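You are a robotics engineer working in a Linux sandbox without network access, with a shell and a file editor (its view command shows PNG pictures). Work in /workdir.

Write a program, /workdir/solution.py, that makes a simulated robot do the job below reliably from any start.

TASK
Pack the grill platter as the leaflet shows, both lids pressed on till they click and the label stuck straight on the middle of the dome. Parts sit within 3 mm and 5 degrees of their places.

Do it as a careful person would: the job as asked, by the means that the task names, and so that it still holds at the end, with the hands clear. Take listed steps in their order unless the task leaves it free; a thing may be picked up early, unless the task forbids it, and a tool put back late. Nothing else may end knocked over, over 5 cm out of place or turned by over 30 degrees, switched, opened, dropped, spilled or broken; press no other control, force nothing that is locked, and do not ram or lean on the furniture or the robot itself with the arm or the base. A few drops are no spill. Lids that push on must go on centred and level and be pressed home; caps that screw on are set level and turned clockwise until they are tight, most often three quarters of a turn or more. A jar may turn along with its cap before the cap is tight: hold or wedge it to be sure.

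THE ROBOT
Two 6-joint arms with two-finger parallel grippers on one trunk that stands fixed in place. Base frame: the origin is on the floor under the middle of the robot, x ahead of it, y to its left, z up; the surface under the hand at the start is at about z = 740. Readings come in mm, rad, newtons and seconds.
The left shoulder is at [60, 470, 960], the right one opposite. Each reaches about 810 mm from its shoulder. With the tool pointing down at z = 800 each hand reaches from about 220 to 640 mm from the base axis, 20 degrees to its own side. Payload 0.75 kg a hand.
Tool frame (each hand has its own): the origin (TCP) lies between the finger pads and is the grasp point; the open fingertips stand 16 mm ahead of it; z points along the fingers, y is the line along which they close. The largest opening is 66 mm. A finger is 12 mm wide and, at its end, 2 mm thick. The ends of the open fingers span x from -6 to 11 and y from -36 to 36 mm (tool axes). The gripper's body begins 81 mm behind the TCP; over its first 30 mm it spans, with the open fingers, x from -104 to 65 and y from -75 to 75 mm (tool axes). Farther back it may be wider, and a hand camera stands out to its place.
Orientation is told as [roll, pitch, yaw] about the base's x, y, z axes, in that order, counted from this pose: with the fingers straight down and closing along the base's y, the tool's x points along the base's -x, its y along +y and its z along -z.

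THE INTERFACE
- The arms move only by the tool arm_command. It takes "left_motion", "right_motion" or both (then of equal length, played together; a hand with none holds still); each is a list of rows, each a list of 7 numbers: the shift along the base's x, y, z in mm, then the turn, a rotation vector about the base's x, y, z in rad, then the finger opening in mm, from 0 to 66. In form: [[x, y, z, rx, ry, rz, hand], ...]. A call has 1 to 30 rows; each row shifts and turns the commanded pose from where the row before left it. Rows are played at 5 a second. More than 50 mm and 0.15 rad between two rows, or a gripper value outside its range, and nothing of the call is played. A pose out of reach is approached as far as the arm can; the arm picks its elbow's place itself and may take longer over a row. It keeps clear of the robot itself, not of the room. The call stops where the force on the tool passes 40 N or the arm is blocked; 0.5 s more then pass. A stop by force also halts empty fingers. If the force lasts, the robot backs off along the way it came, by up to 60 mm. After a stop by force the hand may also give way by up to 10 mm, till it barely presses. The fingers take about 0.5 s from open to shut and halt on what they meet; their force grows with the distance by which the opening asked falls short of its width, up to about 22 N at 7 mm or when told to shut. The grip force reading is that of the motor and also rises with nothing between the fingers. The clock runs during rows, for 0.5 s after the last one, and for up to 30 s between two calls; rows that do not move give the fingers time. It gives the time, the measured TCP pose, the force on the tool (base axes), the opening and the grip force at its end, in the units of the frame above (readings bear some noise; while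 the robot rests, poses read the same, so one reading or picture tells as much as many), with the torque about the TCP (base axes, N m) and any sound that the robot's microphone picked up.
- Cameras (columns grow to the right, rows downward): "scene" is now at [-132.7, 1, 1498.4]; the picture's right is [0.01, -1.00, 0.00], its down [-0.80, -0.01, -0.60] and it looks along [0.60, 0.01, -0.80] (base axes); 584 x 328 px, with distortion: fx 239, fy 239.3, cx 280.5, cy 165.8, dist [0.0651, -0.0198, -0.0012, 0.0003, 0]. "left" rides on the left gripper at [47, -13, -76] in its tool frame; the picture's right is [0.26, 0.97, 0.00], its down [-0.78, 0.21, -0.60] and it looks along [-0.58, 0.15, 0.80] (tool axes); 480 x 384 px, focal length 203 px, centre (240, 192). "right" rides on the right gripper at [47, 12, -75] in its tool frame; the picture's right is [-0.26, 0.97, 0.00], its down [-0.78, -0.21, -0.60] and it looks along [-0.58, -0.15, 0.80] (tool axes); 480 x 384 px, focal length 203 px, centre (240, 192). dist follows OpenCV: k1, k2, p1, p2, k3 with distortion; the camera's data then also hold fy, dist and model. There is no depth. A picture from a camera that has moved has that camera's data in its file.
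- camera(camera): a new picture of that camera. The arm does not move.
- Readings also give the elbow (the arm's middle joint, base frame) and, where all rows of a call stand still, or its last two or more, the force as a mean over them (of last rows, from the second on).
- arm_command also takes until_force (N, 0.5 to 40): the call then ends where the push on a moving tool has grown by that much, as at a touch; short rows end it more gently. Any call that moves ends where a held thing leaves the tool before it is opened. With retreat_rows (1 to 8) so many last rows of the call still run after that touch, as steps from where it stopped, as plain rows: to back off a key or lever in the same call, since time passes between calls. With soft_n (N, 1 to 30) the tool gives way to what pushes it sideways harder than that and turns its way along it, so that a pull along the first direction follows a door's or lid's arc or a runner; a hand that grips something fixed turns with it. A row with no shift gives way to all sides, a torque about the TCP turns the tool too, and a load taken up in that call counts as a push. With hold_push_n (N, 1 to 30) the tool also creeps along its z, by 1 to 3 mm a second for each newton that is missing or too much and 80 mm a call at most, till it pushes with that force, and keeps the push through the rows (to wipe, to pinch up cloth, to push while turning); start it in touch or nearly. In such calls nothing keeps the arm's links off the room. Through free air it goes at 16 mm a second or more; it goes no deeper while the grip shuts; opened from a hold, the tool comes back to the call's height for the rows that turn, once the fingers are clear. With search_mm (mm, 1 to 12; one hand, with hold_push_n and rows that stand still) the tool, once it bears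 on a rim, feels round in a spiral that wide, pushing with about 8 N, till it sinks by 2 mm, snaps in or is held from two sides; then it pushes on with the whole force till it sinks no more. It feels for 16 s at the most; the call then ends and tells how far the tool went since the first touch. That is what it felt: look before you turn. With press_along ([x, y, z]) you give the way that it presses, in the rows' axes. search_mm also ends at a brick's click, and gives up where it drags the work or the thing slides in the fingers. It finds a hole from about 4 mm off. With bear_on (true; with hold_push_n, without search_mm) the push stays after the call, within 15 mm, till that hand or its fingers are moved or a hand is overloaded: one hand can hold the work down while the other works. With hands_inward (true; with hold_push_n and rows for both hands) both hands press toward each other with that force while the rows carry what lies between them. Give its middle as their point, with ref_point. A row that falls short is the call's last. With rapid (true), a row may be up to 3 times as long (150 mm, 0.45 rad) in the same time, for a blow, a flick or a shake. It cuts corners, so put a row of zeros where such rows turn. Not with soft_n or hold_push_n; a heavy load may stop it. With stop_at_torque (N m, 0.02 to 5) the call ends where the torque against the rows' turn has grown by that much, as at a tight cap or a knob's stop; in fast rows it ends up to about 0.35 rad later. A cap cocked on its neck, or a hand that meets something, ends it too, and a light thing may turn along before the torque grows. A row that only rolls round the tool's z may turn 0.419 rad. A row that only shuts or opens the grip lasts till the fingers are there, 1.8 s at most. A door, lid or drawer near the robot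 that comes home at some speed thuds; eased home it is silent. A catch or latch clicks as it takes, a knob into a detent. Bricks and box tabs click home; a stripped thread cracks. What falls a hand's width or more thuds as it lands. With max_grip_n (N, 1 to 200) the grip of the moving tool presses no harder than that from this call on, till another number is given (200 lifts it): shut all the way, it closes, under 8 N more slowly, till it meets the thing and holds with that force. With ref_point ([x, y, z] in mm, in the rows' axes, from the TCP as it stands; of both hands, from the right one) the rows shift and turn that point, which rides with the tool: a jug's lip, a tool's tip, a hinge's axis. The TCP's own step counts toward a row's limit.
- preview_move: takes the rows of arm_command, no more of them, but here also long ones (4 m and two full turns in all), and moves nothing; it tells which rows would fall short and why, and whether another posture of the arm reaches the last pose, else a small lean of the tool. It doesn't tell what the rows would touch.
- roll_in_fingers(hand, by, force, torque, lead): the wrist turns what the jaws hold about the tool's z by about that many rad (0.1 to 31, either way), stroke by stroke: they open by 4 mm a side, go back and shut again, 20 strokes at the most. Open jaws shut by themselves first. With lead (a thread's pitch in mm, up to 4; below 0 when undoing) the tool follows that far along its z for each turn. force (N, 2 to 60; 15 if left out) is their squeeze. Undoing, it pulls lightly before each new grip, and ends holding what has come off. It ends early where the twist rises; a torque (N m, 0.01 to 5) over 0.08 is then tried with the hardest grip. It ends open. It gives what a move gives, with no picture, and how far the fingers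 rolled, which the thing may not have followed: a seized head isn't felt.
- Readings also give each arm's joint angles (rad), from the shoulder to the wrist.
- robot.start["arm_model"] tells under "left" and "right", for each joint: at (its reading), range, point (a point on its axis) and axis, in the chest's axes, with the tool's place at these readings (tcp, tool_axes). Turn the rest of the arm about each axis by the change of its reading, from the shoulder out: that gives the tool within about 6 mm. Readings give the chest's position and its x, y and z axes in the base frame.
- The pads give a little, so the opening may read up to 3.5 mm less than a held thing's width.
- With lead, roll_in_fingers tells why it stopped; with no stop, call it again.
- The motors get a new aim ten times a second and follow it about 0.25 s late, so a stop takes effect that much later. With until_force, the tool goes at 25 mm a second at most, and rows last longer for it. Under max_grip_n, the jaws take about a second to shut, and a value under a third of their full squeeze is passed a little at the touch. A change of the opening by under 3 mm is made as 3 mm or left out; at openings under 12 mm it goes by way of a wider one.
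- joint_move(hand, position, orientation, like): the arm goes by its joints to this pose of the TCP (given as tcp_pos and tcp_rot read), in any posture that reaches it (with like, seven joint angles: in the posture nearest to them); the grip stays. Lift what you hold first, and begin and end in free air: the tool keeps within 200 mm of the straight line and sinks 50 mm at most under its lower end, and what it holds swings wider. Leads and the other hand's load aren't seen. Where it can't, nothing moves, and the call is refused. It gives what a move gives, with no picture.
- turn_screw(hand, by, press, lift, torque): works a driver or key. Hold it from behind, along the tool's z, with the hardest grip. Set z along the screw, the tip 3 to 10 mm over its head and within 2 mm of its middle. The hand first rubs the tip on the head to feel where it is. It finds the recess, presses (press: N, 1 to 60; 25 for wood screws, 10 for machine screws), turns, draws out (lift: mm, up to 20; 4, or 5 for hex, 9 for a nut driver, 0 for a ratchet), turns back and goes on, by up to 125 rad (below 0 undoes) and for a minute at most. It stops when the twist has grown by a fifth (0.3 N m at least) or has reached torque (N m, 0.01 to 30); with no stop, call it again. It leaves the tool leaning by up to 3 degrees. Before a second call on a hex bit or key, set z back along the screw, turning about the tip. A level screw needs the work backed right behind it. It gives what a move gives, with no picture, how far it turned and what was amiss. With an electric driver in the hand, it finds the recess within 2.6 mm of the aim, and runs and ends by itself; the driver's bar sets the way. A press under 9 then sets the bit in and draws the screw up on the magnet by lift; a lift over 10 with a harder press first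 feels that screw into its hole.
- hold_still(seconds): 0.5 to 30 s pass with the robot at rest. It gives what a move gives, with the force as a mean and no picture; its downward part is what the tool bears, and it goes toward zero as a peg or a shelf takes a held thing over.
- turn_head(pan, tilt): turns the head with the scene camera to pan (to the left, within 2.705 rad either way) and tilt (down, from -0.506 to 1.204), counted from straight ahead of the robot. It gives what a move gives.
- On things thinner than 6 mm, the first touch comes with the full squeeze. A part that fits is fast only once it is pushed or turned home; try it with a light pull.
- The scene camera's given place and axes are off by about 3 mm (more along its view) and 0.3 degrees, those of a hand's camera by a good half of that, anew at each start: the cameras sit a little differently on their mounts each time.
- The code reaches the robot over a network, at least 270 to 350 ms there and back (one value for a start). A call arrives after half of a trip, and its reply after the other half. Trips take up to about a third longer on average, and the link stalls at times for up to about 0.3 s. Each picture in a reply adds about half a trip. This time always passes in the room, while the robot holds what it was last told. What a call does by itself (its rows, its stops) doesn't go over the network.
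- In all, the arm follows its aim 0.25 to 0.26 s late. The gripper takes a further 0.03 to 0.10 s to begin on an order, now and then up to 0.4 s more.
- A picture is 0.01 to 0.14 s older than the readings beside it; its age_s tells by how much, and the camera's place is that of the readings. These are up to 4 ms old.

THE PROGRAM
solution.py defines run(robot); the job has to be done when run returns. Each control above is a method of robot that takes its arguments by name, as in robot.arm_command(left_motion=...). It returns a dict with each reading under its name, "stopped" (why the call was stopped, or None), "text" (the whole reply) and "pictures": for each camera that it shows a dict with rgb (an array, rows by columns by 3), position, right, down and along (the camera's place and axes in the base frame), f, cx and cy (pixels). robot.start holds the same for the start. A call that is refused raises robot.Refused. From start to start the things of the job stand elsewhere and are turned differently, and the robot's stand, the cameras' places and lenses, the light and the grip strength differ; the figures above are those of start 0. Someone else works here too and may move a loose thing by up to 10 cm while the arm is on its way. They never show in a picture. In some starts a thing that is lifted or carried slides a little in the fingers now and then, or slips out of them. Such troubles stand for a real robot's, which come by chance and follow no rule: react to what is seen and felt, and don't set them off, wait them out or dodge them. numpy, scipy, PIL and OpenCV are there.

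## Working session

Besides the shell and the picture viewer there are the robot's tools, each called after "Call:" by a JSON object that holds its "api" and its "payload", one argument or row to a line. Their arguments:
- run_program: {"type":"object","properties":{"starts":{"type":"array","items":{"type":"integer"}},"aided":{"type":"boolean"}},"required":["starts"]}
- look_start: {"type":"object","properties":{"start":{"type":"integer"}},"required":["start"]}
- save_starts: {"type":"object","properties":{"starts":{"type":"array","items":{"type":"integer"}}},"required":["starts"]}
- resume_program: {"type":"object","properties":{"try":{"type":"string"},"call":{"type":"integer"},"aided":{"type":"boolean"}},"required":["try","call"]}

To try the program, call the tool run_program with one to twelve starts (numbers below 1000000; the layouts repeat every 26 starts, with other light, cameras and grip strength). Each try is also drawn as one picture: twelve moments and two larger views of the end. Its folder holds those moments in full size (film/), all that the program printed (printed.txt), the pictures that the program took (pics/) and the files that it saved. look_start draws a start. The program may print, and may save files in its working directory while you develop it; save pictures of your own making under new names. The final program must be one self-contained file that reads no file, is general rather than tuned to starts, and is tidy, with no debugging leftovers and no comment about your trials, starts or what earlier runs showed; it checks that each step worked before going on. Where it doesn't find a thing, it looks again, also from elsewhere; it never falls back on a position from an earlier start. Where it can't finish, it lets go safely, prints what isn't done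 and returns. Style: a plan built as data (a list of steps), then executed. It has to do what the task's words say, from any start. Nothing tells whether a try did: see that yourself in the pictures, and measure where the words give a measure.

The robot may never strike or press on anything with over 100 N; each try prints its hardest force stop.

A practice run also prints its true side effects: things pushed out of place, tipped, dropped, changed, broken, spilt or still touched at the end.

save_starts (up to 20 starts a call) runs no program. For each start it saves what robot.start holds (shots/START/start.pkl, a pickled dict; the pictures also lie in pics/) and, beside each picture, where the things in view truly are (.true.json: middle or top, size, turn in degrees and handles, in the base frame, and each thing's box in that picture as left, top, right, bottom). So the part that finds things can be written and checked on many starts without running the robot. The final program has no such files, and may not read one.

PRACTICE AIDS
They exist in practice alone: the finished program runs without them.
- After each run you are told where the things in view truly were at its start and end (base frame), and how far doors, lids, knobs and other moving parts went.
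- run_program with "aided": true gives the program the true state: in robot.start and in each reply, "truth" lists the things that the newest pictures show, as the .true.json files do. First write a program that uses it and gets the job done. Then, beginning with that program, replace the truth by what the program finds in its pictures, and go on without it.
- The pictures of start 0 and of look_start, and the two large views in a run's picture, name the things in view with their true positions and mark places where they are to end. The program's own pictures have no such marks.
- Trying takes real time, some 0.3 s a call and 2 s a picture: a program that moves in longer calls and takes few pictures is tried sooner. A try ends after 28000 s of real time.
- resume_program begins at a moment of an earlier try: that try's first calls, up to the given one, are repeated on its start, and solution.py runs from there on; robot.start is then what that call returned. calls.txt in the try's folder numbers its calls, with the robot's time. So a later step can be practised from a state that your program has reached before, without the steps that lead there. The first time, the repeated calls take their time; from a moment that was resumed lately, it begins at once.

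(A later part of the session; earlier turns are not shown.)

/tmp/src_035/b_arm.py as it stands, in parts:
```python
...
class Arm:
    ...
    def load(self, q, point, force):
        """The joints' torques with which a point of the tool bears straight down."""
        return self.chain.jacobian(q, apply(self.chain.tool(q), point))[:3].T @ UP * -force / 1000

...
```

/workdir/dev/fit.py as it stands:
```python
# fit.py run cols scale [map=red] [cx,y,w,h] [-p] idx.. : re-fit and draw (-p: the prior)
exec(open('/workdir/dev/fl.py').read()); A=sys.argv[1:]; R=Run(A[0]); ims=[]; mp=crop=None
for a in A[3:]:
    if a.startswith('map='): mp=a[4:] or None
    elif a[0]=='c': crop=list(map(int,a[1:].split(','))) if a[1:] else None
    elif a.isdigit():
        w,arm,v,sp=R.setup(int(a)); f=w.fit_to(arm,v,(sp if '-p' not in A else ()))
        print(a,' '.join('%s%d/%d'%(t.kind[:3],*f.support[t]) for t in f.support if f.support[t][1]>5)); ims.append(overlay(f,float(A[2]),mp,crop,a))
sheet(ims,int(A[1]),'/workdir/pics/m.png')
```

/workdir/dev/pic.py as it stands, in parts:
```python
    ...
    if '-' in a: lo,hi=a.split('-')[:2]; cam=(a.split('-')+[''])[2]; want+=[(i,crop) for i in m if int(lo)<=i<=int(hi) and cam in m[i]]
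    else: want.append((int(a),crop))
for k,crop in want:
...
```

```bash
cd /workdir; sed -i 's/else: want.append((int(a),crop))/else: want.append((min(m,key=lambda i:abs(i-int(a)-.1)),crop))/' dev/pic.py; sed -i 's/        w,arm,v,sp=R.setup(int(a));/        a=str(min(R.fits,key=lambda i:abs(i-int(a)-.1))); w,arm,v,sp=R.setup(int(a));/' dev/fit.py; sed -n '/PASS_LABEL/,/LAY_LABEL/p' runs/035_start2/trace.txt | cut -c1-150; python3 dev/fit.py 035_start2 3 2.6 c110,100,240,200 449 453 462 c 421 424 433 >/dev/null;  python3 dev/fit.py 035_start2 3 2.6 c110,130,240,200 449 453 462 c120,60,240,200 421 424 433
```

```text
416 PASS_LABEL t 999.2
  420 look l [  0.2  -0.2   1.3] [ -0.2  -0.1   0.1] tra93/109 lab114/119 dom116/134
  422 look l [ -0.5  -0.6   0.6] [ -0.1   0.0  -0.1] tra67/68 lab115/118 cup25/25 dom84/107
    424 ease [  2.7   0.6   0.0] -> [  1.6   0.1  -0.3] 0.5deg
    425 ease [  1.6   0.1   0.0] -> [  0.5  -0.9  -0.4] 0.5deg
  433 look r [  0.0  -0.1   0.9] [  0.1   0.1  -0.1] tra41/82 lab116/126 dom97/139
433 LAY_LABEL t 1047.2
449 tra31/35 fee73/88 lab54/57 pla24/24 pla20/20 che20/20 che32/45 che19/21 sau11/19 sau116/116 sau5/44 cup30/30 dom79/172
453 tra29/34 fee86/90 lab65/66 pla31/31 pla16/16 che13/16 che29/39 che14/14 sau117/120 cup17/17 dom86/179
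462 tra69/69 fee31/34 lab160/162 pla36/41 pla32/37 che0/6 che123/142 che70/72 sau11/11 sau98/98 sau11/18 dom147/317
422 tra67/68 fee48/49 lab115/118 pla7/8 che14/14 sau44/44 sau36/36 cup25/25 dom83/107
422 tra67/68 fee48/49 lab115/118 pla7/8 che14/14 sau44/44 sau36/36 cup25/25 dom83/107
433 tra42/82 fee56/56 lab116/126 pla16/19 che54/62 sau26/26 sau35/36 dom97/138
```

View /workdir/pics/m.png

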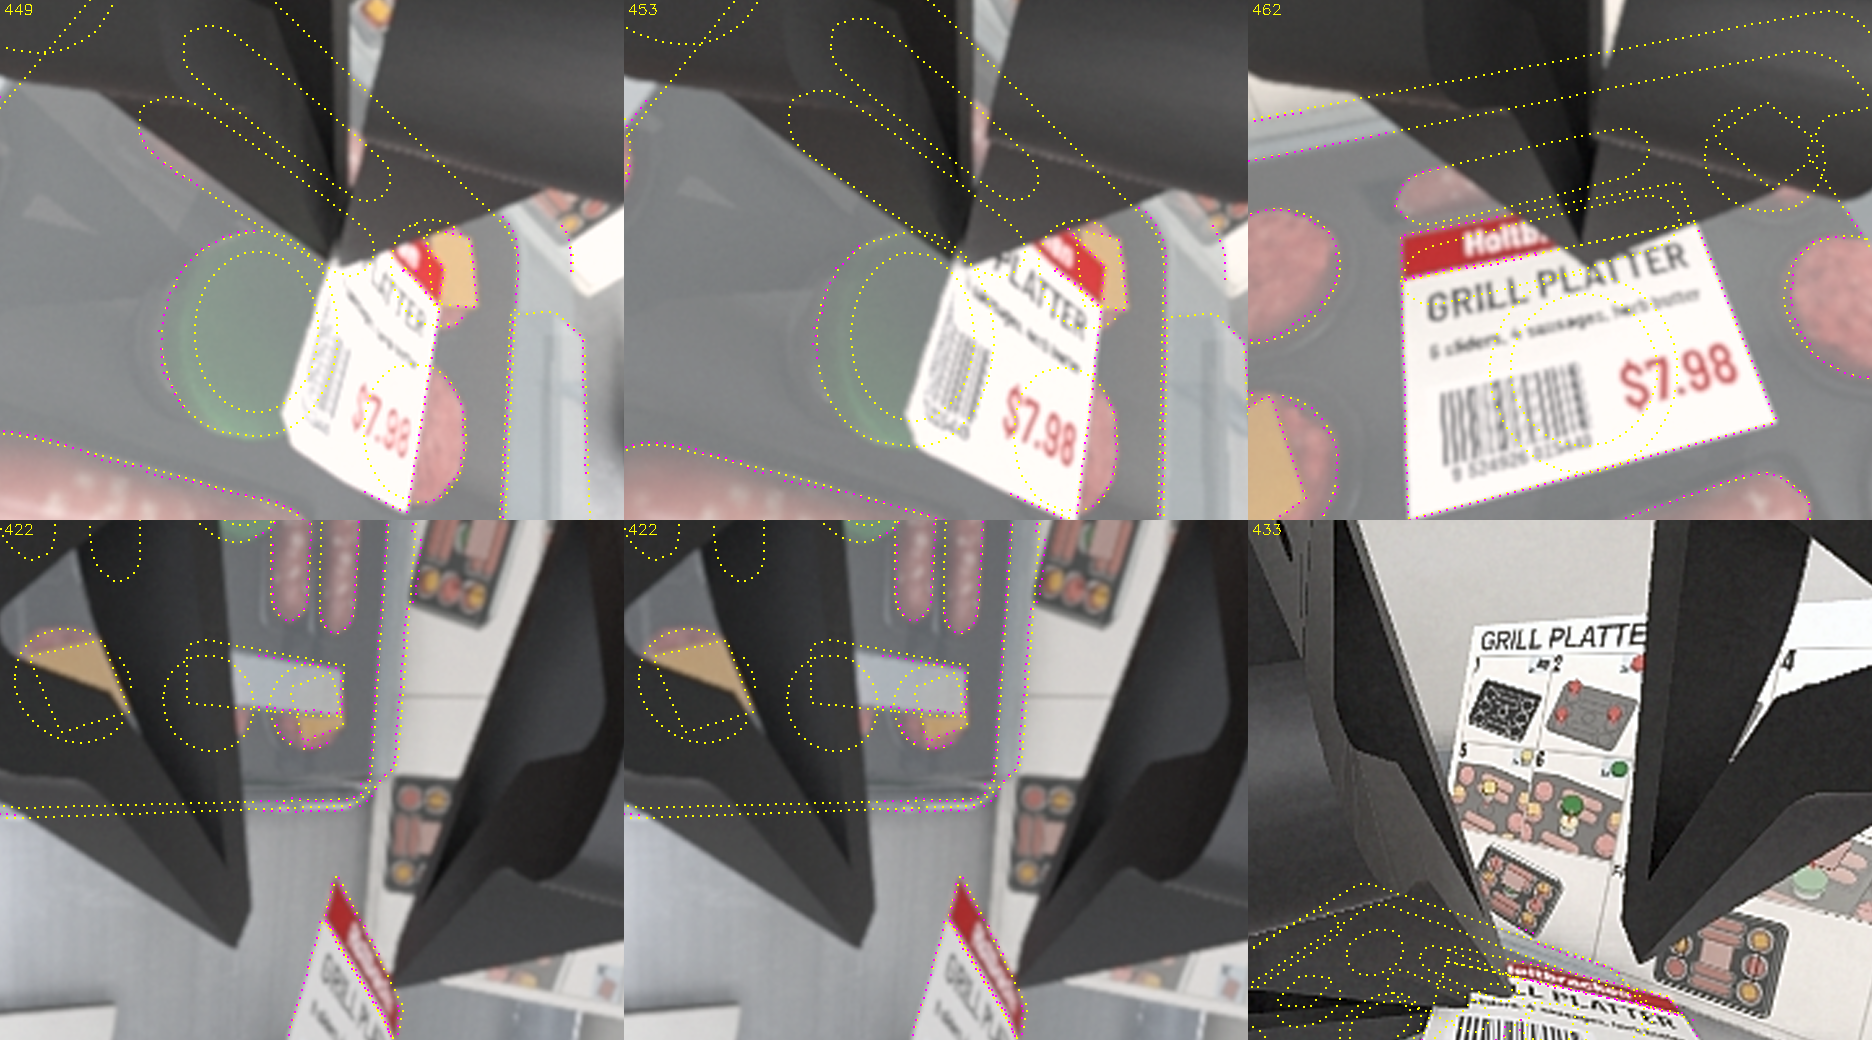

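```bash
cd /workdir; sed -n '/STEP 12/,/STEP 13/p' runs/035_start6/trace.txt | cut -c1-170 | grep -v ease; python3 - <<'E'
import pickle,numpy as np
np.set_printoptions(precision=1,suppress=True,linewidth=200)
for r,lo,hi in(('035_start3',272,277),('035_start1',44,49)):
    log=pickle.load(open('/workdir/runs/%s/log.pkl'%r,'rb'))
    i=[k for k,e in enumerate(log) if e[2].get('stopped')][0]
    for k in range(i-3,i+2):
        n,kw,rep=log[k]; print(r,k,n,rep.get('t'),rep.get('left_tcp_pos'),rep.get('left_finger_gap'),rep.get('stopped'),[l for l in rep['text'].splitlines() if 'heard' in l])
        if k==i: print(np.array(kw['left_motion'])[:14,:3].T)
E
python3 dev/fit.py 035_start6 3 2.4 c110,110,260,220 347 352 356 363 371 387
```

```text
289 STEP 12 close the butter cup t 676.0
289 DRAG right [632.0 -57.8 740.0] [-68.9  57.9   0.0] tilt 47
  293 look r [  1.2  -1.4   1.2] [ -0.1  -0.1  -0.2] tra12/13 cup88/88
    296 press 2.5 miss [ -0.6   2.4   0.6] F [ -6.1  -6.6   6.1] clicks 0 
  299 look r [ -0.1  -0.0   0.1] [ -0.3  -0.1   0.1] tra23/23 che16/34 cup82/84
    302 press 2.5 miss [ -0.5   1.2   0.4] F [ -6.1  -5.6   6.7] clicks 0 
  305 look r [  0.1   0.2  -0.0] [ -0.0  -0.0   0.0] tra28/28 che19/38 cup10/87
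TROUBLE the cup lid isn't where it should be
   312 found cup lid [621.8 -63.7 740.0] 0 truth [  5.2  -1.3] z[740.0, 751.0] yaw -129 tilt 0
312 DRAG right [621.8 -63.7 740.0] [-68.9  57.9   0.0] tilt 44
  315 look r [ -0.7   0.3  -0.3] [  0.0   0.1  -0.0] tra34/35 cup105/105
    318 press 2.5 miss [ -0.0   3.0   0.0] F [ -6.7  -4.8   6.7] clicks 0 
  321 look r [  0.4  -0.6   0.3] [ -0.1  -0.0  -0.1] tra36/36 che18/35 cup106/106
    324 press 2.5 miss [  0.4   0.1   0.1] F [ -8.1  -7.7   6.6] clicks 0 
  327 look r [  0.0  -1.1  -0.3] [ -0.1   0.1  -0.3] tra22/22 che29/60 cup106/106
    330 press 2.5 miss [ -1.0   2.5   0.5] F [ -5.2  -6.6   6.4] clicks 0 
  333 look r [ -0.9   0.1  -0.5] [  0.1   0.2  -0.1] tra27/29 che18/34 sau14/25 cup110/110
   went [-68.3  56.7  -0.2] truth [  3.5  -0.0] z[740.0, 751.0] yaw -128 tilt 0
333 PICK left cup lid [553.5  -7.0 739.8] tilt 37 stretch 0.927
  338 look l [ -1.2  -1.1  -0.1] [ -0.1   0.2   0.1] tra17/21 cup95/107
  340 look l [ -0.2  -0.1   0.1] [  0.1   0.1   0.0] tra18/18 cup84/109
  348 look l [ -0.1  -0.2   0.3] [ -0.0   0.0   0.0] tra18/20 cup85/85
  348 look l [ -0.1  -0.2   0.3] [ -0.0   0.0   0.0] tra21/22 cup84/84
   held gap 55.8 [  0.5   0.0   0.8] [ -1.0   0.4  -0.1] truth [  3.1  -2.9] z[769.0, 781.0] yaw -129 tilt 0
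  351 look l [  0.4   1.8  -0.4] [  0.2  -0.0   0.2] tra113/139 cup85/85
  351 look l [  0.4   1.8  -0.4] [  0.2  -0.0   0.2] tra113/140 cup84/84
  353 look l [  0.4  -0.4   0.6] [ -0.0  -0.2  -0.4] tra119/125 sau53/100 cup79/85
  353 look l [  0.4  -0.4   0.6] [ -0.0  -0.2  -0.4] tra118/123 sau54/100 cup78/85
  356 look l [  0.1   0.2  -0.0] [ -0.1   0.1   0.2] tra100/111 che18/31 sau47/95 cup79/85
  356 look l [  0.1   0.2  -0.0] [ -0.1   0.1   0.2] tra101/112 che18/31 sau47/95 cup79/85
  363 look l [  0.1   0.4  -0.0] [ -0.0   0.0   0.0] tra158/182 cup56/101
363 SET cup lid off [  2.8  -4.0   0.0] truth [ -0.8   0.1] z[769.0, 787.0] yaw -144 tilt 7 | tray truth [  1.1  -3.7] 
363 PICK left cup lid [494.8 215.9 766.9] tilt 0 stretch 0.837
  366 look l [  0.9  -0.5   0.4] [ -0.1  -0.2  -0.4] tra347/352 cup73/85
  368 look l [  0.0   0.3   0.3] [ -0.1   0.2  -0.0] tra216/236 cup59/107
  375 look l [  0.2  -0.1   0.0] [ -0.0  -0.0  -0.0] tra252/264 cup95/95
   held gap 56.2 [  1.2   0.2  -4.8] [ -0.5   4.5   0.1] truth [  1.9  -4.3] z[804.0, 822.0] yaw -143 tilt 7
  377 look l [ -0.1   0.2   0.2] [  0.0   0.0   0.0] tra254/269 cup94/94
  377 look l [ -0.1   0.1   0.2] [  0.0   0.0  -0.0] tra255/270 cup94/94
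  379 look l [  0.0   0.3   0.3] [  0.0   0.0   0.0] tra145/159 che31/53 cup93/94
  379 look l [  0.0   0.3   0.3] [  0.0   0.0   0.0] tra145/159 che31/53 cup94/94
  387 look l [ -0.1  -0.4   0.0] [ -0.0   0.0  -0.0] tra241/256 cup97/102
387 SET cup lid off [  0.4   0.5   0.0] truth [  0.9  -2.8] z[769.0, 780.0] yaw -144 tilt 0 | tray truth [  1.6  -3.5] 
387 PRESS_HOME t 911.3
  389 look l [  0.7  -0.4  -0.5] [ -0.1  -0.2   0.1] tra281/289 cup73/73
  391 look l [ -0.3   0.5   0.5] [  0.1   0.1  -0.0] tra207/220 cup60/69
    393 press 2 miss [ -0.9   0.6  -1.9] F [  1.6  -0.1  10.3] clicks 0 
    394 press 5 miss [ -0.9   0.7  -1.7] F [ -0.9   0.6  13.5] clicks 0 
    395 press 8 miss [ -0.8   0.6  -1.5] F [ -4.6   2.3  17.5] clicks 0 
    396 press 11 miss [ -0.3   0.1  -0.2] F [  2.1  -1.0  21.3] clicks 1 
397 STEP 13 close the dome t 932.2
035_start3 272 arm_command 640.0 [532.8, -40.5, 775.8] 48.1 None []
035_start3 273 arm_command 642.7 [533.0, -39.3, 809.2] 48.1 None []
035_start3 274 camera None None None None []
035_start3 275 arm_command 647.5 [544.6, 58.3, 814.5] 17.4 stopped in row 12 (left hand): the held thing left the tool; the commanded pose is now the measured one []
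[[ 1.3  2.4  1.8  1.5  1.5  1.3  1.1  0.8  0.6  0.4  0.3  0.1  1.2 -1.3]
 [ 1.  10.2  9.6  9.6  9.4  9.3  9.3  9.3  9.2  9.2  9.2  9.1  8.8  9.1]
 [10.1 -0.2  3.6  3.7 -1.1 -1.  -0.9 -0.7 -0.6 -0.5 -0.4 -0.3 -4.6 -0.6]]
035_start3 276 arm_command 648.6 [544.7, 57.3, 815.4] 0.0 None []
035_start1 42 arm_command 113.6 [315.8, -157.0, 770.6] 65.5 None []
035_start1 43 arm_command 115.6 [314.9, -157.2, 768.0] 65.5 None []
035_start1 44 arm_command 118.1 [314.9, -157.1, 768.1] 49.5 None []
035_start1 45 arm_command 121.0 [315.7, -155.4, 799.6] 27.7 stopped in row 7 (left hand): the held thing left the tool; the commanded pose is now the measured one []
[[  0.7  -0.3  -0.3  -0.3   0.    0.    0.    0.   -0.6]
 [ -1.2   0.1   0.6   0.5   0.    0.    0.    0.    0.9]
 [  9.8  14.3  11.6  11.7   0.    0.    0.    0.  -12.1]]
035_start1 46 arm_command 122.0 [315.2, -155.5, 799.5] 12.5 None []
348 tra22/23 fee19/20 cup85/85
353 tra115/129 fee22/26 che44/58 che13/14 sau54/60 sau57/99 sau68/68 sau74/84 but13/13 cup78/85
356 tra100/114 fee26/27 pla8/8 che36/51 che25/25 sau50/56 sau48/94 sau73/73 sau83/89 cup79/85
363 tra164/192 fee27/29 pla32/33 che68/91 che50/54 sau69/81 sau98/111 sau45/45 sau64/65 cup59/101
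368 tra226/242 pla54/56 pla10/15 che152/152 che79/94 che42/45 sau45/48 sau49/49 sau117/117 cup64/107
387 tra252/265 pla69/73 pla28/32 che137/138 che87/97 che36/40 sau37/37 sau61/61 sau91/91 cup102/103
```

View /workdir/pics/m.png

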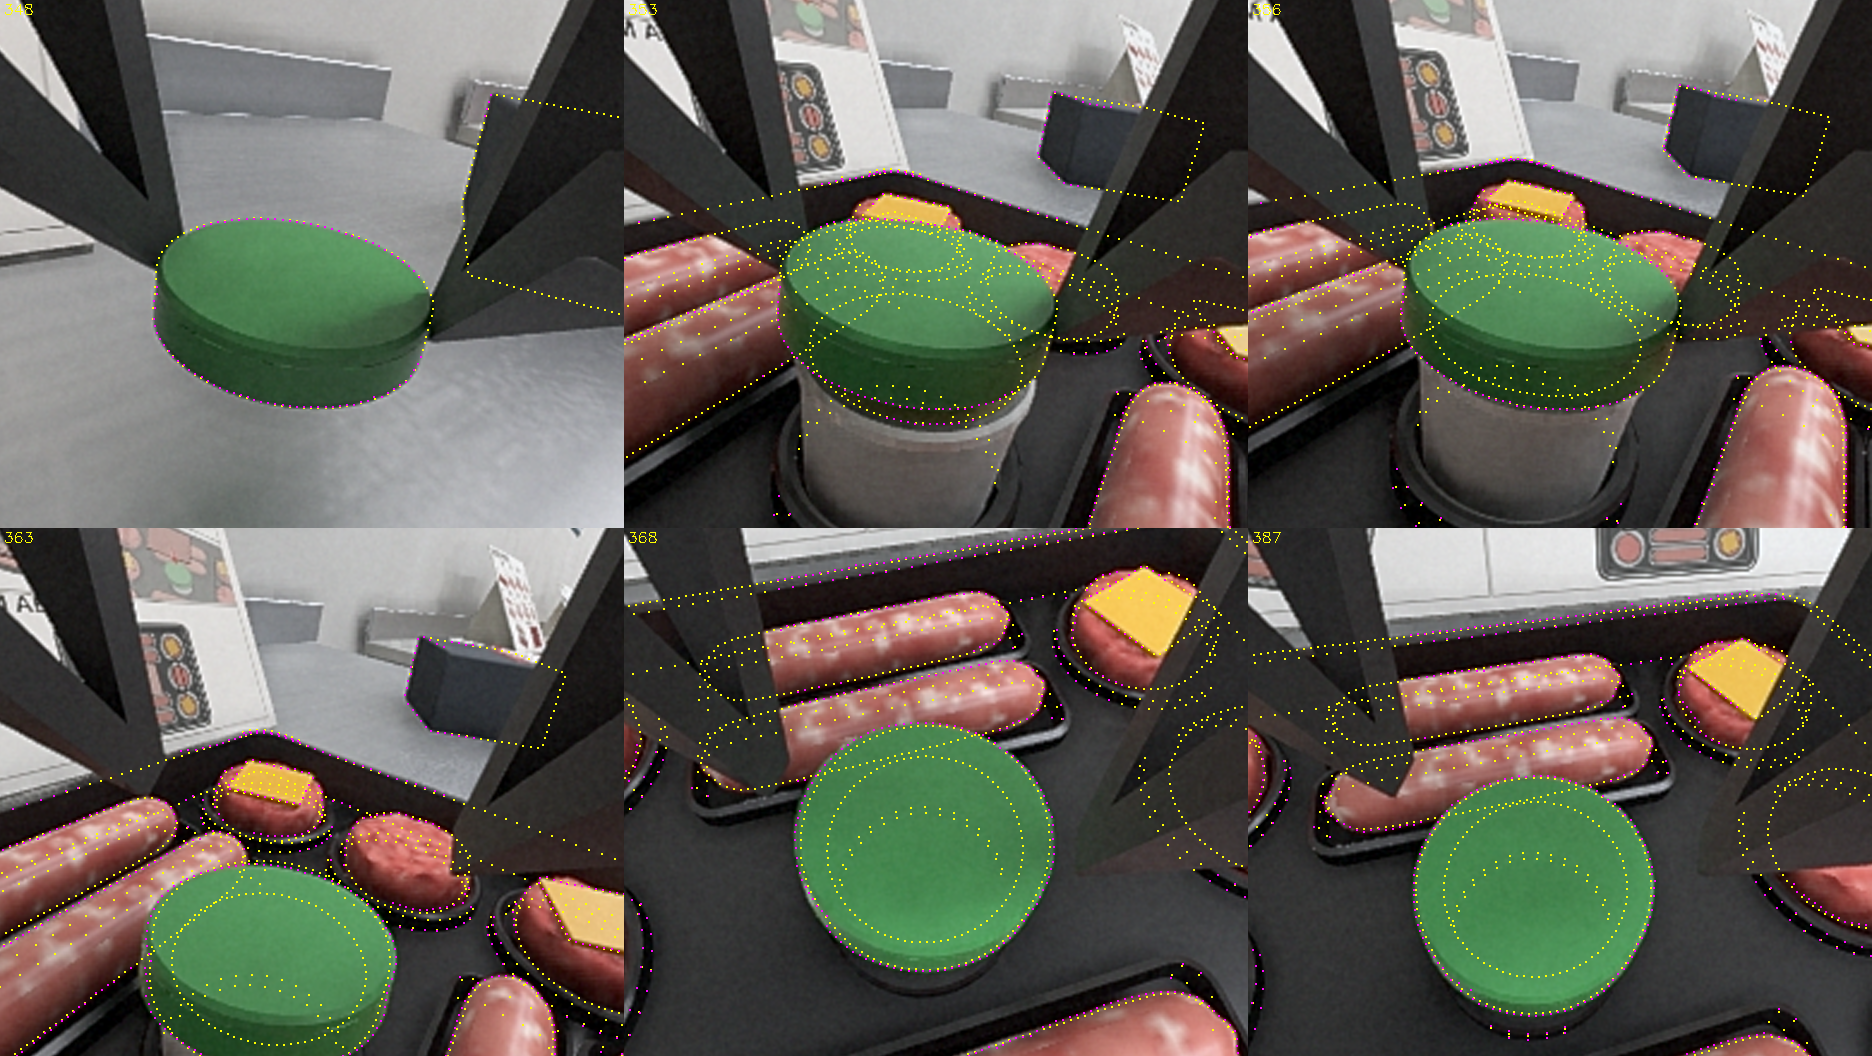

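```bash
cd /workdir && wc -l src/* && cat src/a_geom* src/b_arm*
```

```text
  199 src/a_geom.py
  267 src/b_arm.py
  173 src/c_things.py
  290 src/d_vision.py
  139 src/e_find.py
  238 src/f_world.py
  190 src/g_grasps.py
  231 src/h_moves.py
  166 src/i_label.py
   95 src/j_plan.py
 1988 total
import itertools
import math

import cv2
import numpy as np
from scipy.spatial.transform import Rotation

TABLE = 740.0
UP = np.array([0.0, 0.0, 1.0])
POINTING_DOWN = np.diag([-1.0, 1.0, -1.0])


class Trouble(Exception):
    """A step did not work out."""


# ---------------------------------------------------------------- geometry

def rot_x(a):
    c, s = math.cos(a), math.sin(a)
    return np.array([[1, 0, 0], [0, c, -s], [0, s, c]])


def rot_y(a):
    c, s = math.cos(a), math.sin(a)
    return np.array([[c, 0, s], [0, 1, 0], [-s, 0, c]])


def rot_z(a):
    c, s = math.cos(a), math.sin(a)
    return np.array([[c, -s, 0], [s, c, 0], [0, 0, 1]])


def exp_rot(w):
    return Rotation.from_rotvec(w).as_matrix()


def log_rot(R):
    return Rotation.from_matrix(R).as_rotvec()


def frame(p=(0, 0, 0), R=None):
    T = np.eye(4)
    T[:3, 3] = p
    if R is not None:
        T[:3, :3] = R
    return T


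def inv(T):
    return frame(-T[:3, :3].T @ T[:3, 3], T[:3, :3].T)


def apply(T, P):
    return np.asarray(P, float) @ T[:3, :3].T + T[:3, 3]


def shifted(T, d):
    return frame(T[:3, 3] + d, T[:3, :3])


def nudged(T, d):
    """T shifted by d[:3] and turned about its own origin by d[3:]."""
    return frame(T[:3, 3] + d[:3], exp_rot(d[3:]) @ T[:3, :3])


def gap_between(A, B):
    """The shift and turn that take A to B."""
    return np.r_[B[:3, 3] - A[:3, 3], log_rot(B[:3, :3] @ A[:3, :3].T)]


def yaw_of(T):
    return math.atan2(T[1, 0], T[0, 0])


def tilt_of(T):
    return math.acos(min(1.0, abs(T[2, 2])))


def level(T):
    return frame(T[:3, 3], rot_z(yaw_of(T)))


def bearing(start, end):
    return math.atan2(end[1] - start[1], end[0] - start[0])


def hinged(point, R):
    """A turn about a point."""
    return frame(point, R) @ frame(-np.asarray(point, float))


def wrap(a, period=2 * math.pi):
    return (a + period / 2) % period - period / 2


def norm(v):
    return float(np.linalg.norm(v))


def leaning(heading, tilt):
    """Tool axes: fingers down, leaning forward by tilt toward heading, the camera trailing."""
    return rot_z(heading) @ rot_y(-tilt) @ POINTING_DOWN


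def outline(a, b, r, z, step=4.0):
    """Points and outward normals round a rectangle of half sides a, b and corner radius r."""
    points, normals = [], []
    corners = np.array([(1, 1), (-1, 1), (-1, -1), (1, -1), (1, 1)]) * [a - r, b - r]
    for k in range(4):
        n = int(r * math.pi / 2 / step) + 1
        for t in (np.arange(n) + 0.5) / n:
            d = np.array([math.cos((k + t) * math.pi / 2), math.sin((k + t) * math.pi / 2)])
            points.append(corners[k] + r * d)
            normals.append(d)
        d = np.array([math.cos((k + 1) * math.pi / 2), math.sin((k + 1) * math.pi / 2)])
        n = int(norm(corners[k + 1] - corners[k]) / step)
        for t in (np.arange(n) + 0.5) / max(n, 1):
            points.append(corners[k] + (corners[k + 1] - corners[k]) * t + r * d)
            normals.append(d)
    return np.c_[points, np.full(len(points), z)], np.c_[normals, np.zeros(len(points))]


def beyond_outline(x, y, a, b, r):
    """How far points lie outside that rectangle."""
    u, v = np.abs(x) - a + r, np.abs(y) - b + r
    return np.hypot(np.maximum(u, 0), np.maximum(v, 0)) + np.minimum(np.maximum(u, v), 0) - r


def lathe(*profile):
    """Vertices of a round body given as (radius, height) pairs."""
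    return np.vstack([outline(r, r, r, z, r / 8)[0] for r, z in profile])


def box(x0, x1, y0, y1, z0, z1):
    return np.array([(x, y, z) for x in (x0, x1) for y in (y0, y1) for z in (z0, z1)], float)


# ---------------------------------------------------------------- kinematics

class Chain:
    """One arm's links, measured from the robot's arm model."""

    def __init__(self, model, chest):
        point, at = np.array(model["point"]), model["at"]
        self.side = 1 if point[1][1] > 0 else -1
        self.shoulder = point[1] + np.round(chest)
        upper = point[3] - point[1]
        self.upper = norm(upper)
        outward = rot_z(-self.side * at[0])[:, 0]
        self.crank = math.atan2(upper @ outward, upper[2]) - at[1]
        self.fore = norm(point[5] - point[3])
        self.hand = norm(np.array(model["tcp"]) - point[5])
        self.limits = np.delete(np.array(model["range"]), 2, 0)

    def links(self, q):
        """The tool's frame, and a point on each joint's axis with its direction."""
        s = self.side
        waist = rot_z(-s * q[0])
        elbow = self.shoulder + waist @ rot_y(q[1] + self.crank)[:, 2] * self.upper
        fore = waist @ rot_y(q[1] + q[2] - math.pi / 2)
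        wrist = elbow + fore[:, 0] * self.fore
        rolled = fore @ rot_x(-s * q[3])
        hand = rolled @ rot_y(q[4])
        tool = frame(wrist + hand[:, 0] * self.hand, hand @ rot_x(-s * q[5]) @ rot_y(math.pi / 2))
        points = np.array([self.shoulder, self.shoulder, elbow, wrist, wrist, wrist])
        axes = np.array([-s * UP, waist[:, 1], waist[:, 1], -s * fore[:, 0], rolled[:, 1], -s * hand[:, 0]])
        return tool, points, axes

    def tool(self, q):
        return self.links(q)[0]

    def jacobian(self, q, at):
        _, points, axes = self.links(q)
        return np.c_[np.cross(axes, at - points), axes].T

    def stretch(self, T):
        """How far the wrist is from the shoulder, as a share of the arm's length."""
        return norm(T[:3, 3] - T[:3, 2] * self.hand - self.shoulder) / (self.upper + self.fore)

    def solve(self, T, near=None):
        """Joint angles for a tool frame, or None; without near, those that roll the forearm least."""
        s, a, b = self.side, self.upper, self.fore
        w = T[:3, 3] - T[:3, 2] * self.hand - self.shoulder
        d = norm(w)
        if not 30 < d < a + b - 0.01:
            return None
        heading, rise = math.atan2(w[1], w[0]), math.asin(w[2] / d)
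        q1 = math.pi / 2 - rise - math.acos((a * a + d * d - b * b) / (2 * a * d)) - self.crank
        dip = math.acos((b * b + d * d - a * a) / (2 * b * d)) - rise
        M = (rot_z(heading) @ rot_y(dip)).T @ T[:3, :3] @ rot_y(-math.pi / 2)
        both = [np.array([-s * heading, q1, dip + math.pi / 2 - q1,
                          -s * math.atan2(k * M[1, 0], -k * M[2, 0]),
                          k * math.acos(np.clip(M[0, 0], -1, 1)),
                          -s * math.atan2(k * M[0, 1], k * M[0, 2])]) for k in (1, -1)]
        return min(both, key=lambda q: abs(q[3]) if near is None else np.abs(q - near).sum())

    def allows(self, q, margin=0.06):
        return q is not None and bool(np.all((q > self.limits[:, 0] + margin) & (q < self.limits[:, 1] - margin)))


# ---------------------------------------------------------------- the arms

class Link:
    """The robot's controls, with its newest readings and a count of the clicks it has heard."""

    def __init__(self, robot):
        self.robot = robot
        self.readings = robot.start
        self.clicks = 0

    def call(self, control, **arguments):
        reply = getattr(self.robot, control)(**arguments)
        if "t" in reply:
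            self.readings = reply
        heard = [line for line in reply["text"].lower().splitlines() if line.startswith("heard")]
        self.clicks += sum("click" in line or "snap" in line for line in heard)
        return reply

    def picture(self, camera):
        return self.call("camera", camera=camera)["pictures"][camera]


class Arm:
    """Drives one arm in joint space, allowing for the sag and the friction of its soft joints."""

    def __init__(self, link, name, belief):
        start = link.robot.start
        self.link, self.name, self.belief = link, name, belief
        self.chain = Chain(start["arm_model"][name], start["chest position"])
        self.opening = 66.0
        self.held = None
        self.learnt = np.zeros((6, 2))
        self.doubt = np.tile(np.eye(2) * 0.003 ** 2, (6, 1, 1))
        self.read()
        self.forget_aim()
        along_lens = np.array([[start["pictures"][name][k][i] for k in ("right", "down", "along")] for i in range(3)])
        u, _, vt = np.linalg.svd(along_lens)
        self.lens = inv(self.chain.tool(self.q)) @ frame(start["pictures"][name]["position"], u @ vt)
        self.offset = belief.add(np.radians([1.0, 1.0, 1.0, 2.5, 2.5, 4.0]))
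        self.wobble = belief.add(WOBBLE)
        self.mount = belief.add([2.0, 2.0, 2.5, 0.004, 0.004, 0.004])
        self.seen_at = self.q

    def reading(self, what):
        return np.array(self.link.readings[f"{self.name}_{what}"], float)

    def read(self):
        rough = np.delete(self.reading("joint angles"), 2)
        axes = Rotation.from_euler("xyz", self.reading("tcp_rot")).as_matrix() @ POINTING_DOWN
        fine = self.chain.solve(frame(self.reading("tcp_pos"), axes), rough)
        self.q = fine if fine is not None and np.abs(fine - rough).max() < 0.03 else rough
        self.gap = float(self.reading("finger_gap"))

    def give(self, q):
        """How far each joint's aim has to lead it: a part for its weight and a part for its friction."""
        tool, points, axes = self.chain.links(q)
        lever = np.cross(tool[:3, 3] - 110 * tool[:3, 2] - points, axes)[:, 2] / 1000
        sag = -lever * [0, 0.048, 0.028, 0, 0, 0]
        play = np.array([0.0035, 0.0055, 0.006, 0.003, 0.004, 0.003]) + np.abs(lever) * [0, 0.022, 0, 0, 0, 0]
        return sag + self.learnt[:, 0], np.maximum(play + self.learnt[:, 1], 0.001)

    def learn(self, short, way, travel):
        """Mends the two parts of the give by how far the joints fell short, coming from the given sides."""
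        self.doubt[:, 0, 0] += 0.0006 ** 2 + (0.005 * min(travel, 1)) ** 2
        self.doubt[:, 1, 1] += 0.0002 ** 2 + (0.001 * min(travel, 1)) ** 2
        for j in np.nonzero(way)[0]:
            h = np.array([1, way[j]])
            spread = h @ self.doubt[j] @ h + (0.003 if j else 0.0015) ** 2
            gain = self.doubt[j] @ h / spread
            self.learnt[j] += gain * np.clip(short[j], -3 * math.sqrt(spread), 3 * math.sqrt(spread))
            self.doubt[j] -= np.outer(gain, gain) * spread

    def forget_aim(self):
        """After a stop the robot's command is not known: take it to be where the arm is."""
        self.learnt[:, 0] = 0
        self.doubt[:, 0, :] = self.doubt[:, :, 0] = 0
        self.doubt[:, 0, 0] = 0.015 ** 2
        self.aim = self.q + self.give(self.q)[0]

    def error(self, q):
        """What the joints truly stand at beyond their readings q."""
        x = self.belief.x
        return x[self.offset] + x[self.wobble] * fading(q - self.seen_at)

    @property
    def pose(self):
        return self.chain.tool(self.q + self.error(self.q))

    @property
    def camera(self):
        return self.pose @ nudged(self.lens, self.belief.x[self.mount])

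    def joints_for(self, T, near=None):
        q = self.chain.solve(T, near)
        if q is None:
            raise Trouble(f"the {self.name} hand can't reach {np.round(T[:3, 3])}")
        return q - self.error(q - self.belief.x[self.offset])

    def rows_between(self, a, b, pace):
        count = 1
        while True:
            poses = [self.chain.tool(a + (b - a) * k / count) for k in range(count + 1)]
            rows = [gap_between(p, n) for p, n in zip(poses, poses[1:])]
            over = max(max(norm(r[:3]) / pace, norm(r[3:]) / min(0.13, pace / 250)) for r in rows)
            if over <= 1:
                return rows
            count = max(count + 1, int(count * over))

    def send(self, rows, **options):
        rows = [[float(v) for v in row] + [float(self.opening)] for row in rows]
        for k in range(0, len(rows), 30):
            reply = self.link.call("arm_command", **{f"{self.name}_motion": rows[k:k + 30]}, **options)
            self.read()
            if reply["stopped"] or "out of reach" in reply["text"]:
                self.forget_aim()
                return reply["stopped"] or "out of reach"
        return None

    def aim_at(self, aim, pace=45):
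        rows, self.aim = self.rows_between(self.aim, aim, pace), aim
        return rows

    def load(self, q, point, force):
        """The joints' torques with which a point of the tool bears straight down."""
        return self.chain.jacobian(q, apply(self.chain.tool(q), point))[:3].T @ UP * -force / 1000

    def drive(self, path, pace=40, push=0.0):
        """Takes the joint readings through the given angles, and ends with no joint urged on."""
        start = at = self.q
        rows, way = [], np.zeros(6)
        for q in path:
            sag, play = self.give(q)
            moves = np.abs(q - at) > 0.001
            slack = (np.where(moves, np.sign(q - at), way) - way) * play
            if np.abs(slack).max() > 0.01 and np.abs(q - at).max() > 0.015:
                rows += self.aim_at(self.aim + 0.8 * slack)
            way, at = np.where(moves, np.sign(q - at), way), np.where(moves, q, at)
            rows += self.aim_at(at + sag + way * play + self.load(q, TIP, push) / JOINT_STIFFNESS, pace)
        rows += [np.zeros(6)] * 4 + self.aim_at(at + sag)
        stop = self.send(rows)
        if stop:
            raise Trouble(f"the {self.name} arm was stopped: {stop}")
        if not push:
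            self.learn(at - self.q, way, norm(at - start))

    def swing_to(self, q):
        """Lets the robot move the joints itself, as rows can't lead the wrist through its straight posture."""
        aim = q + self.give(q)[0]
        T = self.chain.tool(aim)
        angles = Rotation.from_matrix(T[:3, :3] @ POINTING_DOWN).as_euler("xyz")
        reply = self.link.call("joint_move", hand=self.name, position=T[:3, 3].tolist(), orientation=angles.tolist(),
                               like=np.insert(aim, 2, 0).tolist())
        self.read()
        self.aim = aim
        if reply["stopped"] or np.abs(self.q - q).max() > 0.2:
            self.forget_aim()
            raise Trouble(f"the {self.name} arm didn't get its wrist round")

    def follow(self, path, pace):
        """Drives along a path in free air, which may bend the wrist over to its other side."""
        while path:
            straight = np.abs(np.array(path)[:, 4]) < 0.2
            if path[-1][4] * self.q[4] > 0 or not straight.any():
                return self.drive(path, pace)
            first, last = np.nonzero(straight)[0][[0, -1]]
            if first:
                self.drive(path[:first], pace)
            self.swing_to(path[min(last + 1, len(path) - 1)])
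            path = path[last + 2:]

    def line_to(self, *targets, pace=30, push=0.0):
        """Moves the tool along straight lines through the given frames."""
        path, T, q = [], self.pose, self.q
        for target in targets:
            d = gap_between(T, target)
            count = int(max(norm(d[:3]) / pace, norm(d[3:]) * 250 / pace)) + 1
            for k in range(1, count + 1):
                q = self.joints_for(nudged(T, d * k / count), q)
                path.append(q)
            T = target
        self.drive(path, pace * 1.5 if pace < 30 else 45, push)

    def ease_to(self, T, point=(0, 0, 0), stiffness=40.0):
        """A short, exact move of a point of the tool.

        A heavy joint lands less surely than the wrist does, so the wrist takes over its part
        where that costs only a slight lean.
        """
        at = apply(self.pose, point)
        weights = np.r_[1, 1, 1, np.full(3, stiffness)]
        wanted = weights * np.r_[apply(T, point) - at, gap_between(self.pose, T)[3:]]
        J = weights[:, None] * self.chain.jacobian(self.q + self.error(self.q), at)
        scatter = 0.002 * np.linalg.norm(J[:3, :3], axis=0)
        choices = []
        for heavy in itertools.product((0, 1), repeat=3):
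            used = J * np.r_[heavy, 1, 1, 1]
            step = np.linalg.solve(used.T @ used + 30 * np.eye(6), used.T @ wanted)
            choices.append((norm(J @ step - wanted) ** 2 + norm(heavy * scatter) ** 2, heavy, step))
        self.drive([self.q + min(choices)[2]])

    def miss(self, T, point=(0, 0, 0)):
        return apply(T, point) - apply(self.pose, point)

    def settle_at(self, T, point=(0, 0, 0), within=1.0, height=1.5, tries=4, stiffness=40.0):
        """Eases a point of the tool to its place; gives the distance that is left sideways."""
        for _ in range(tries):
            d = self.miss(T, point)
            if norm(d[:2]) < within and abs(d[2]) < height:
                break
            self.ease_to(shifted(T, -UP * d[2] * (abs(d[2]) < height)), point, stiffness)
        return norm(self.miss(T, point)[:2])

    def press(self, T, point, force):
        """Bears straight down with a point of the tool, giving each joint just its share of the load."""
        q = self.joints_for(T, self.q)
        torque = self.load(q, point, force)
        sag, play = self.give(q)
        lead = torque / JOINT_STIFFNESS + play * np.tanh(torque / 1.5)
        return self.send(self.aim_at(q + sag + lead, 5) + [np.zeros(6)] * 3)

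    def grip(self, opening, force=None, rows=1):
        self.opening = float(np.clip(opening, 0, 66))
        self.send([np.zeros(6)] * rows, **({} if force is None else {"max_grip_n": force}))


JOINT_STIFFNESS = np.array([170, 170, 270, 140, 140, 140])
WOBBLE = np.radians([0.15, 0.2, 0.25, 0.35, 0.35, 0.4])


def fading(joint_travel):
    """How much of the joints' passing error is left after they have travelled so far."""
    return math.exp(-norm(joint_travel) / 0.8)


class Belief:
    """A Gaussian over the arms' errors and the places of the things."""

    def __init__(self):
        self.x = np.zeros(0)
        self.cov = np.zeros((0, 0))

    def add(self, spread):
        part = slice(len(self.x), len(self.x) + len(spread))
        self.x = np.r_[self.x, np.zeros(len(spread))]
        self.cov = np.pad(self.cov, (0, len(spread)))
        self.reset(part, spread)
        return part

    def reset(self, part, spread):
        self.x[part] = 0
        self.cov[part, :] = self.cov[:, part] = 0
        self.cov[part, part] = np.diag(np.square(spread))

    def loosen(self, part, spread, keep=1.0):
        self.x[part] *= keep
        self.cov[part, :] *= keep
        self.cov[:, part] *= keep
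        self.cov[part, part] += np.diag(np.square(spread))

    def share(self, indices, spread):
        """Allows for one error that all of the given numbers have in common."""
        self.cov[np.ix_(indices, indices)] += spread ** 2

    def spread(self, part):
        return np.sqrt(np.diag(self.cov)[part])
```

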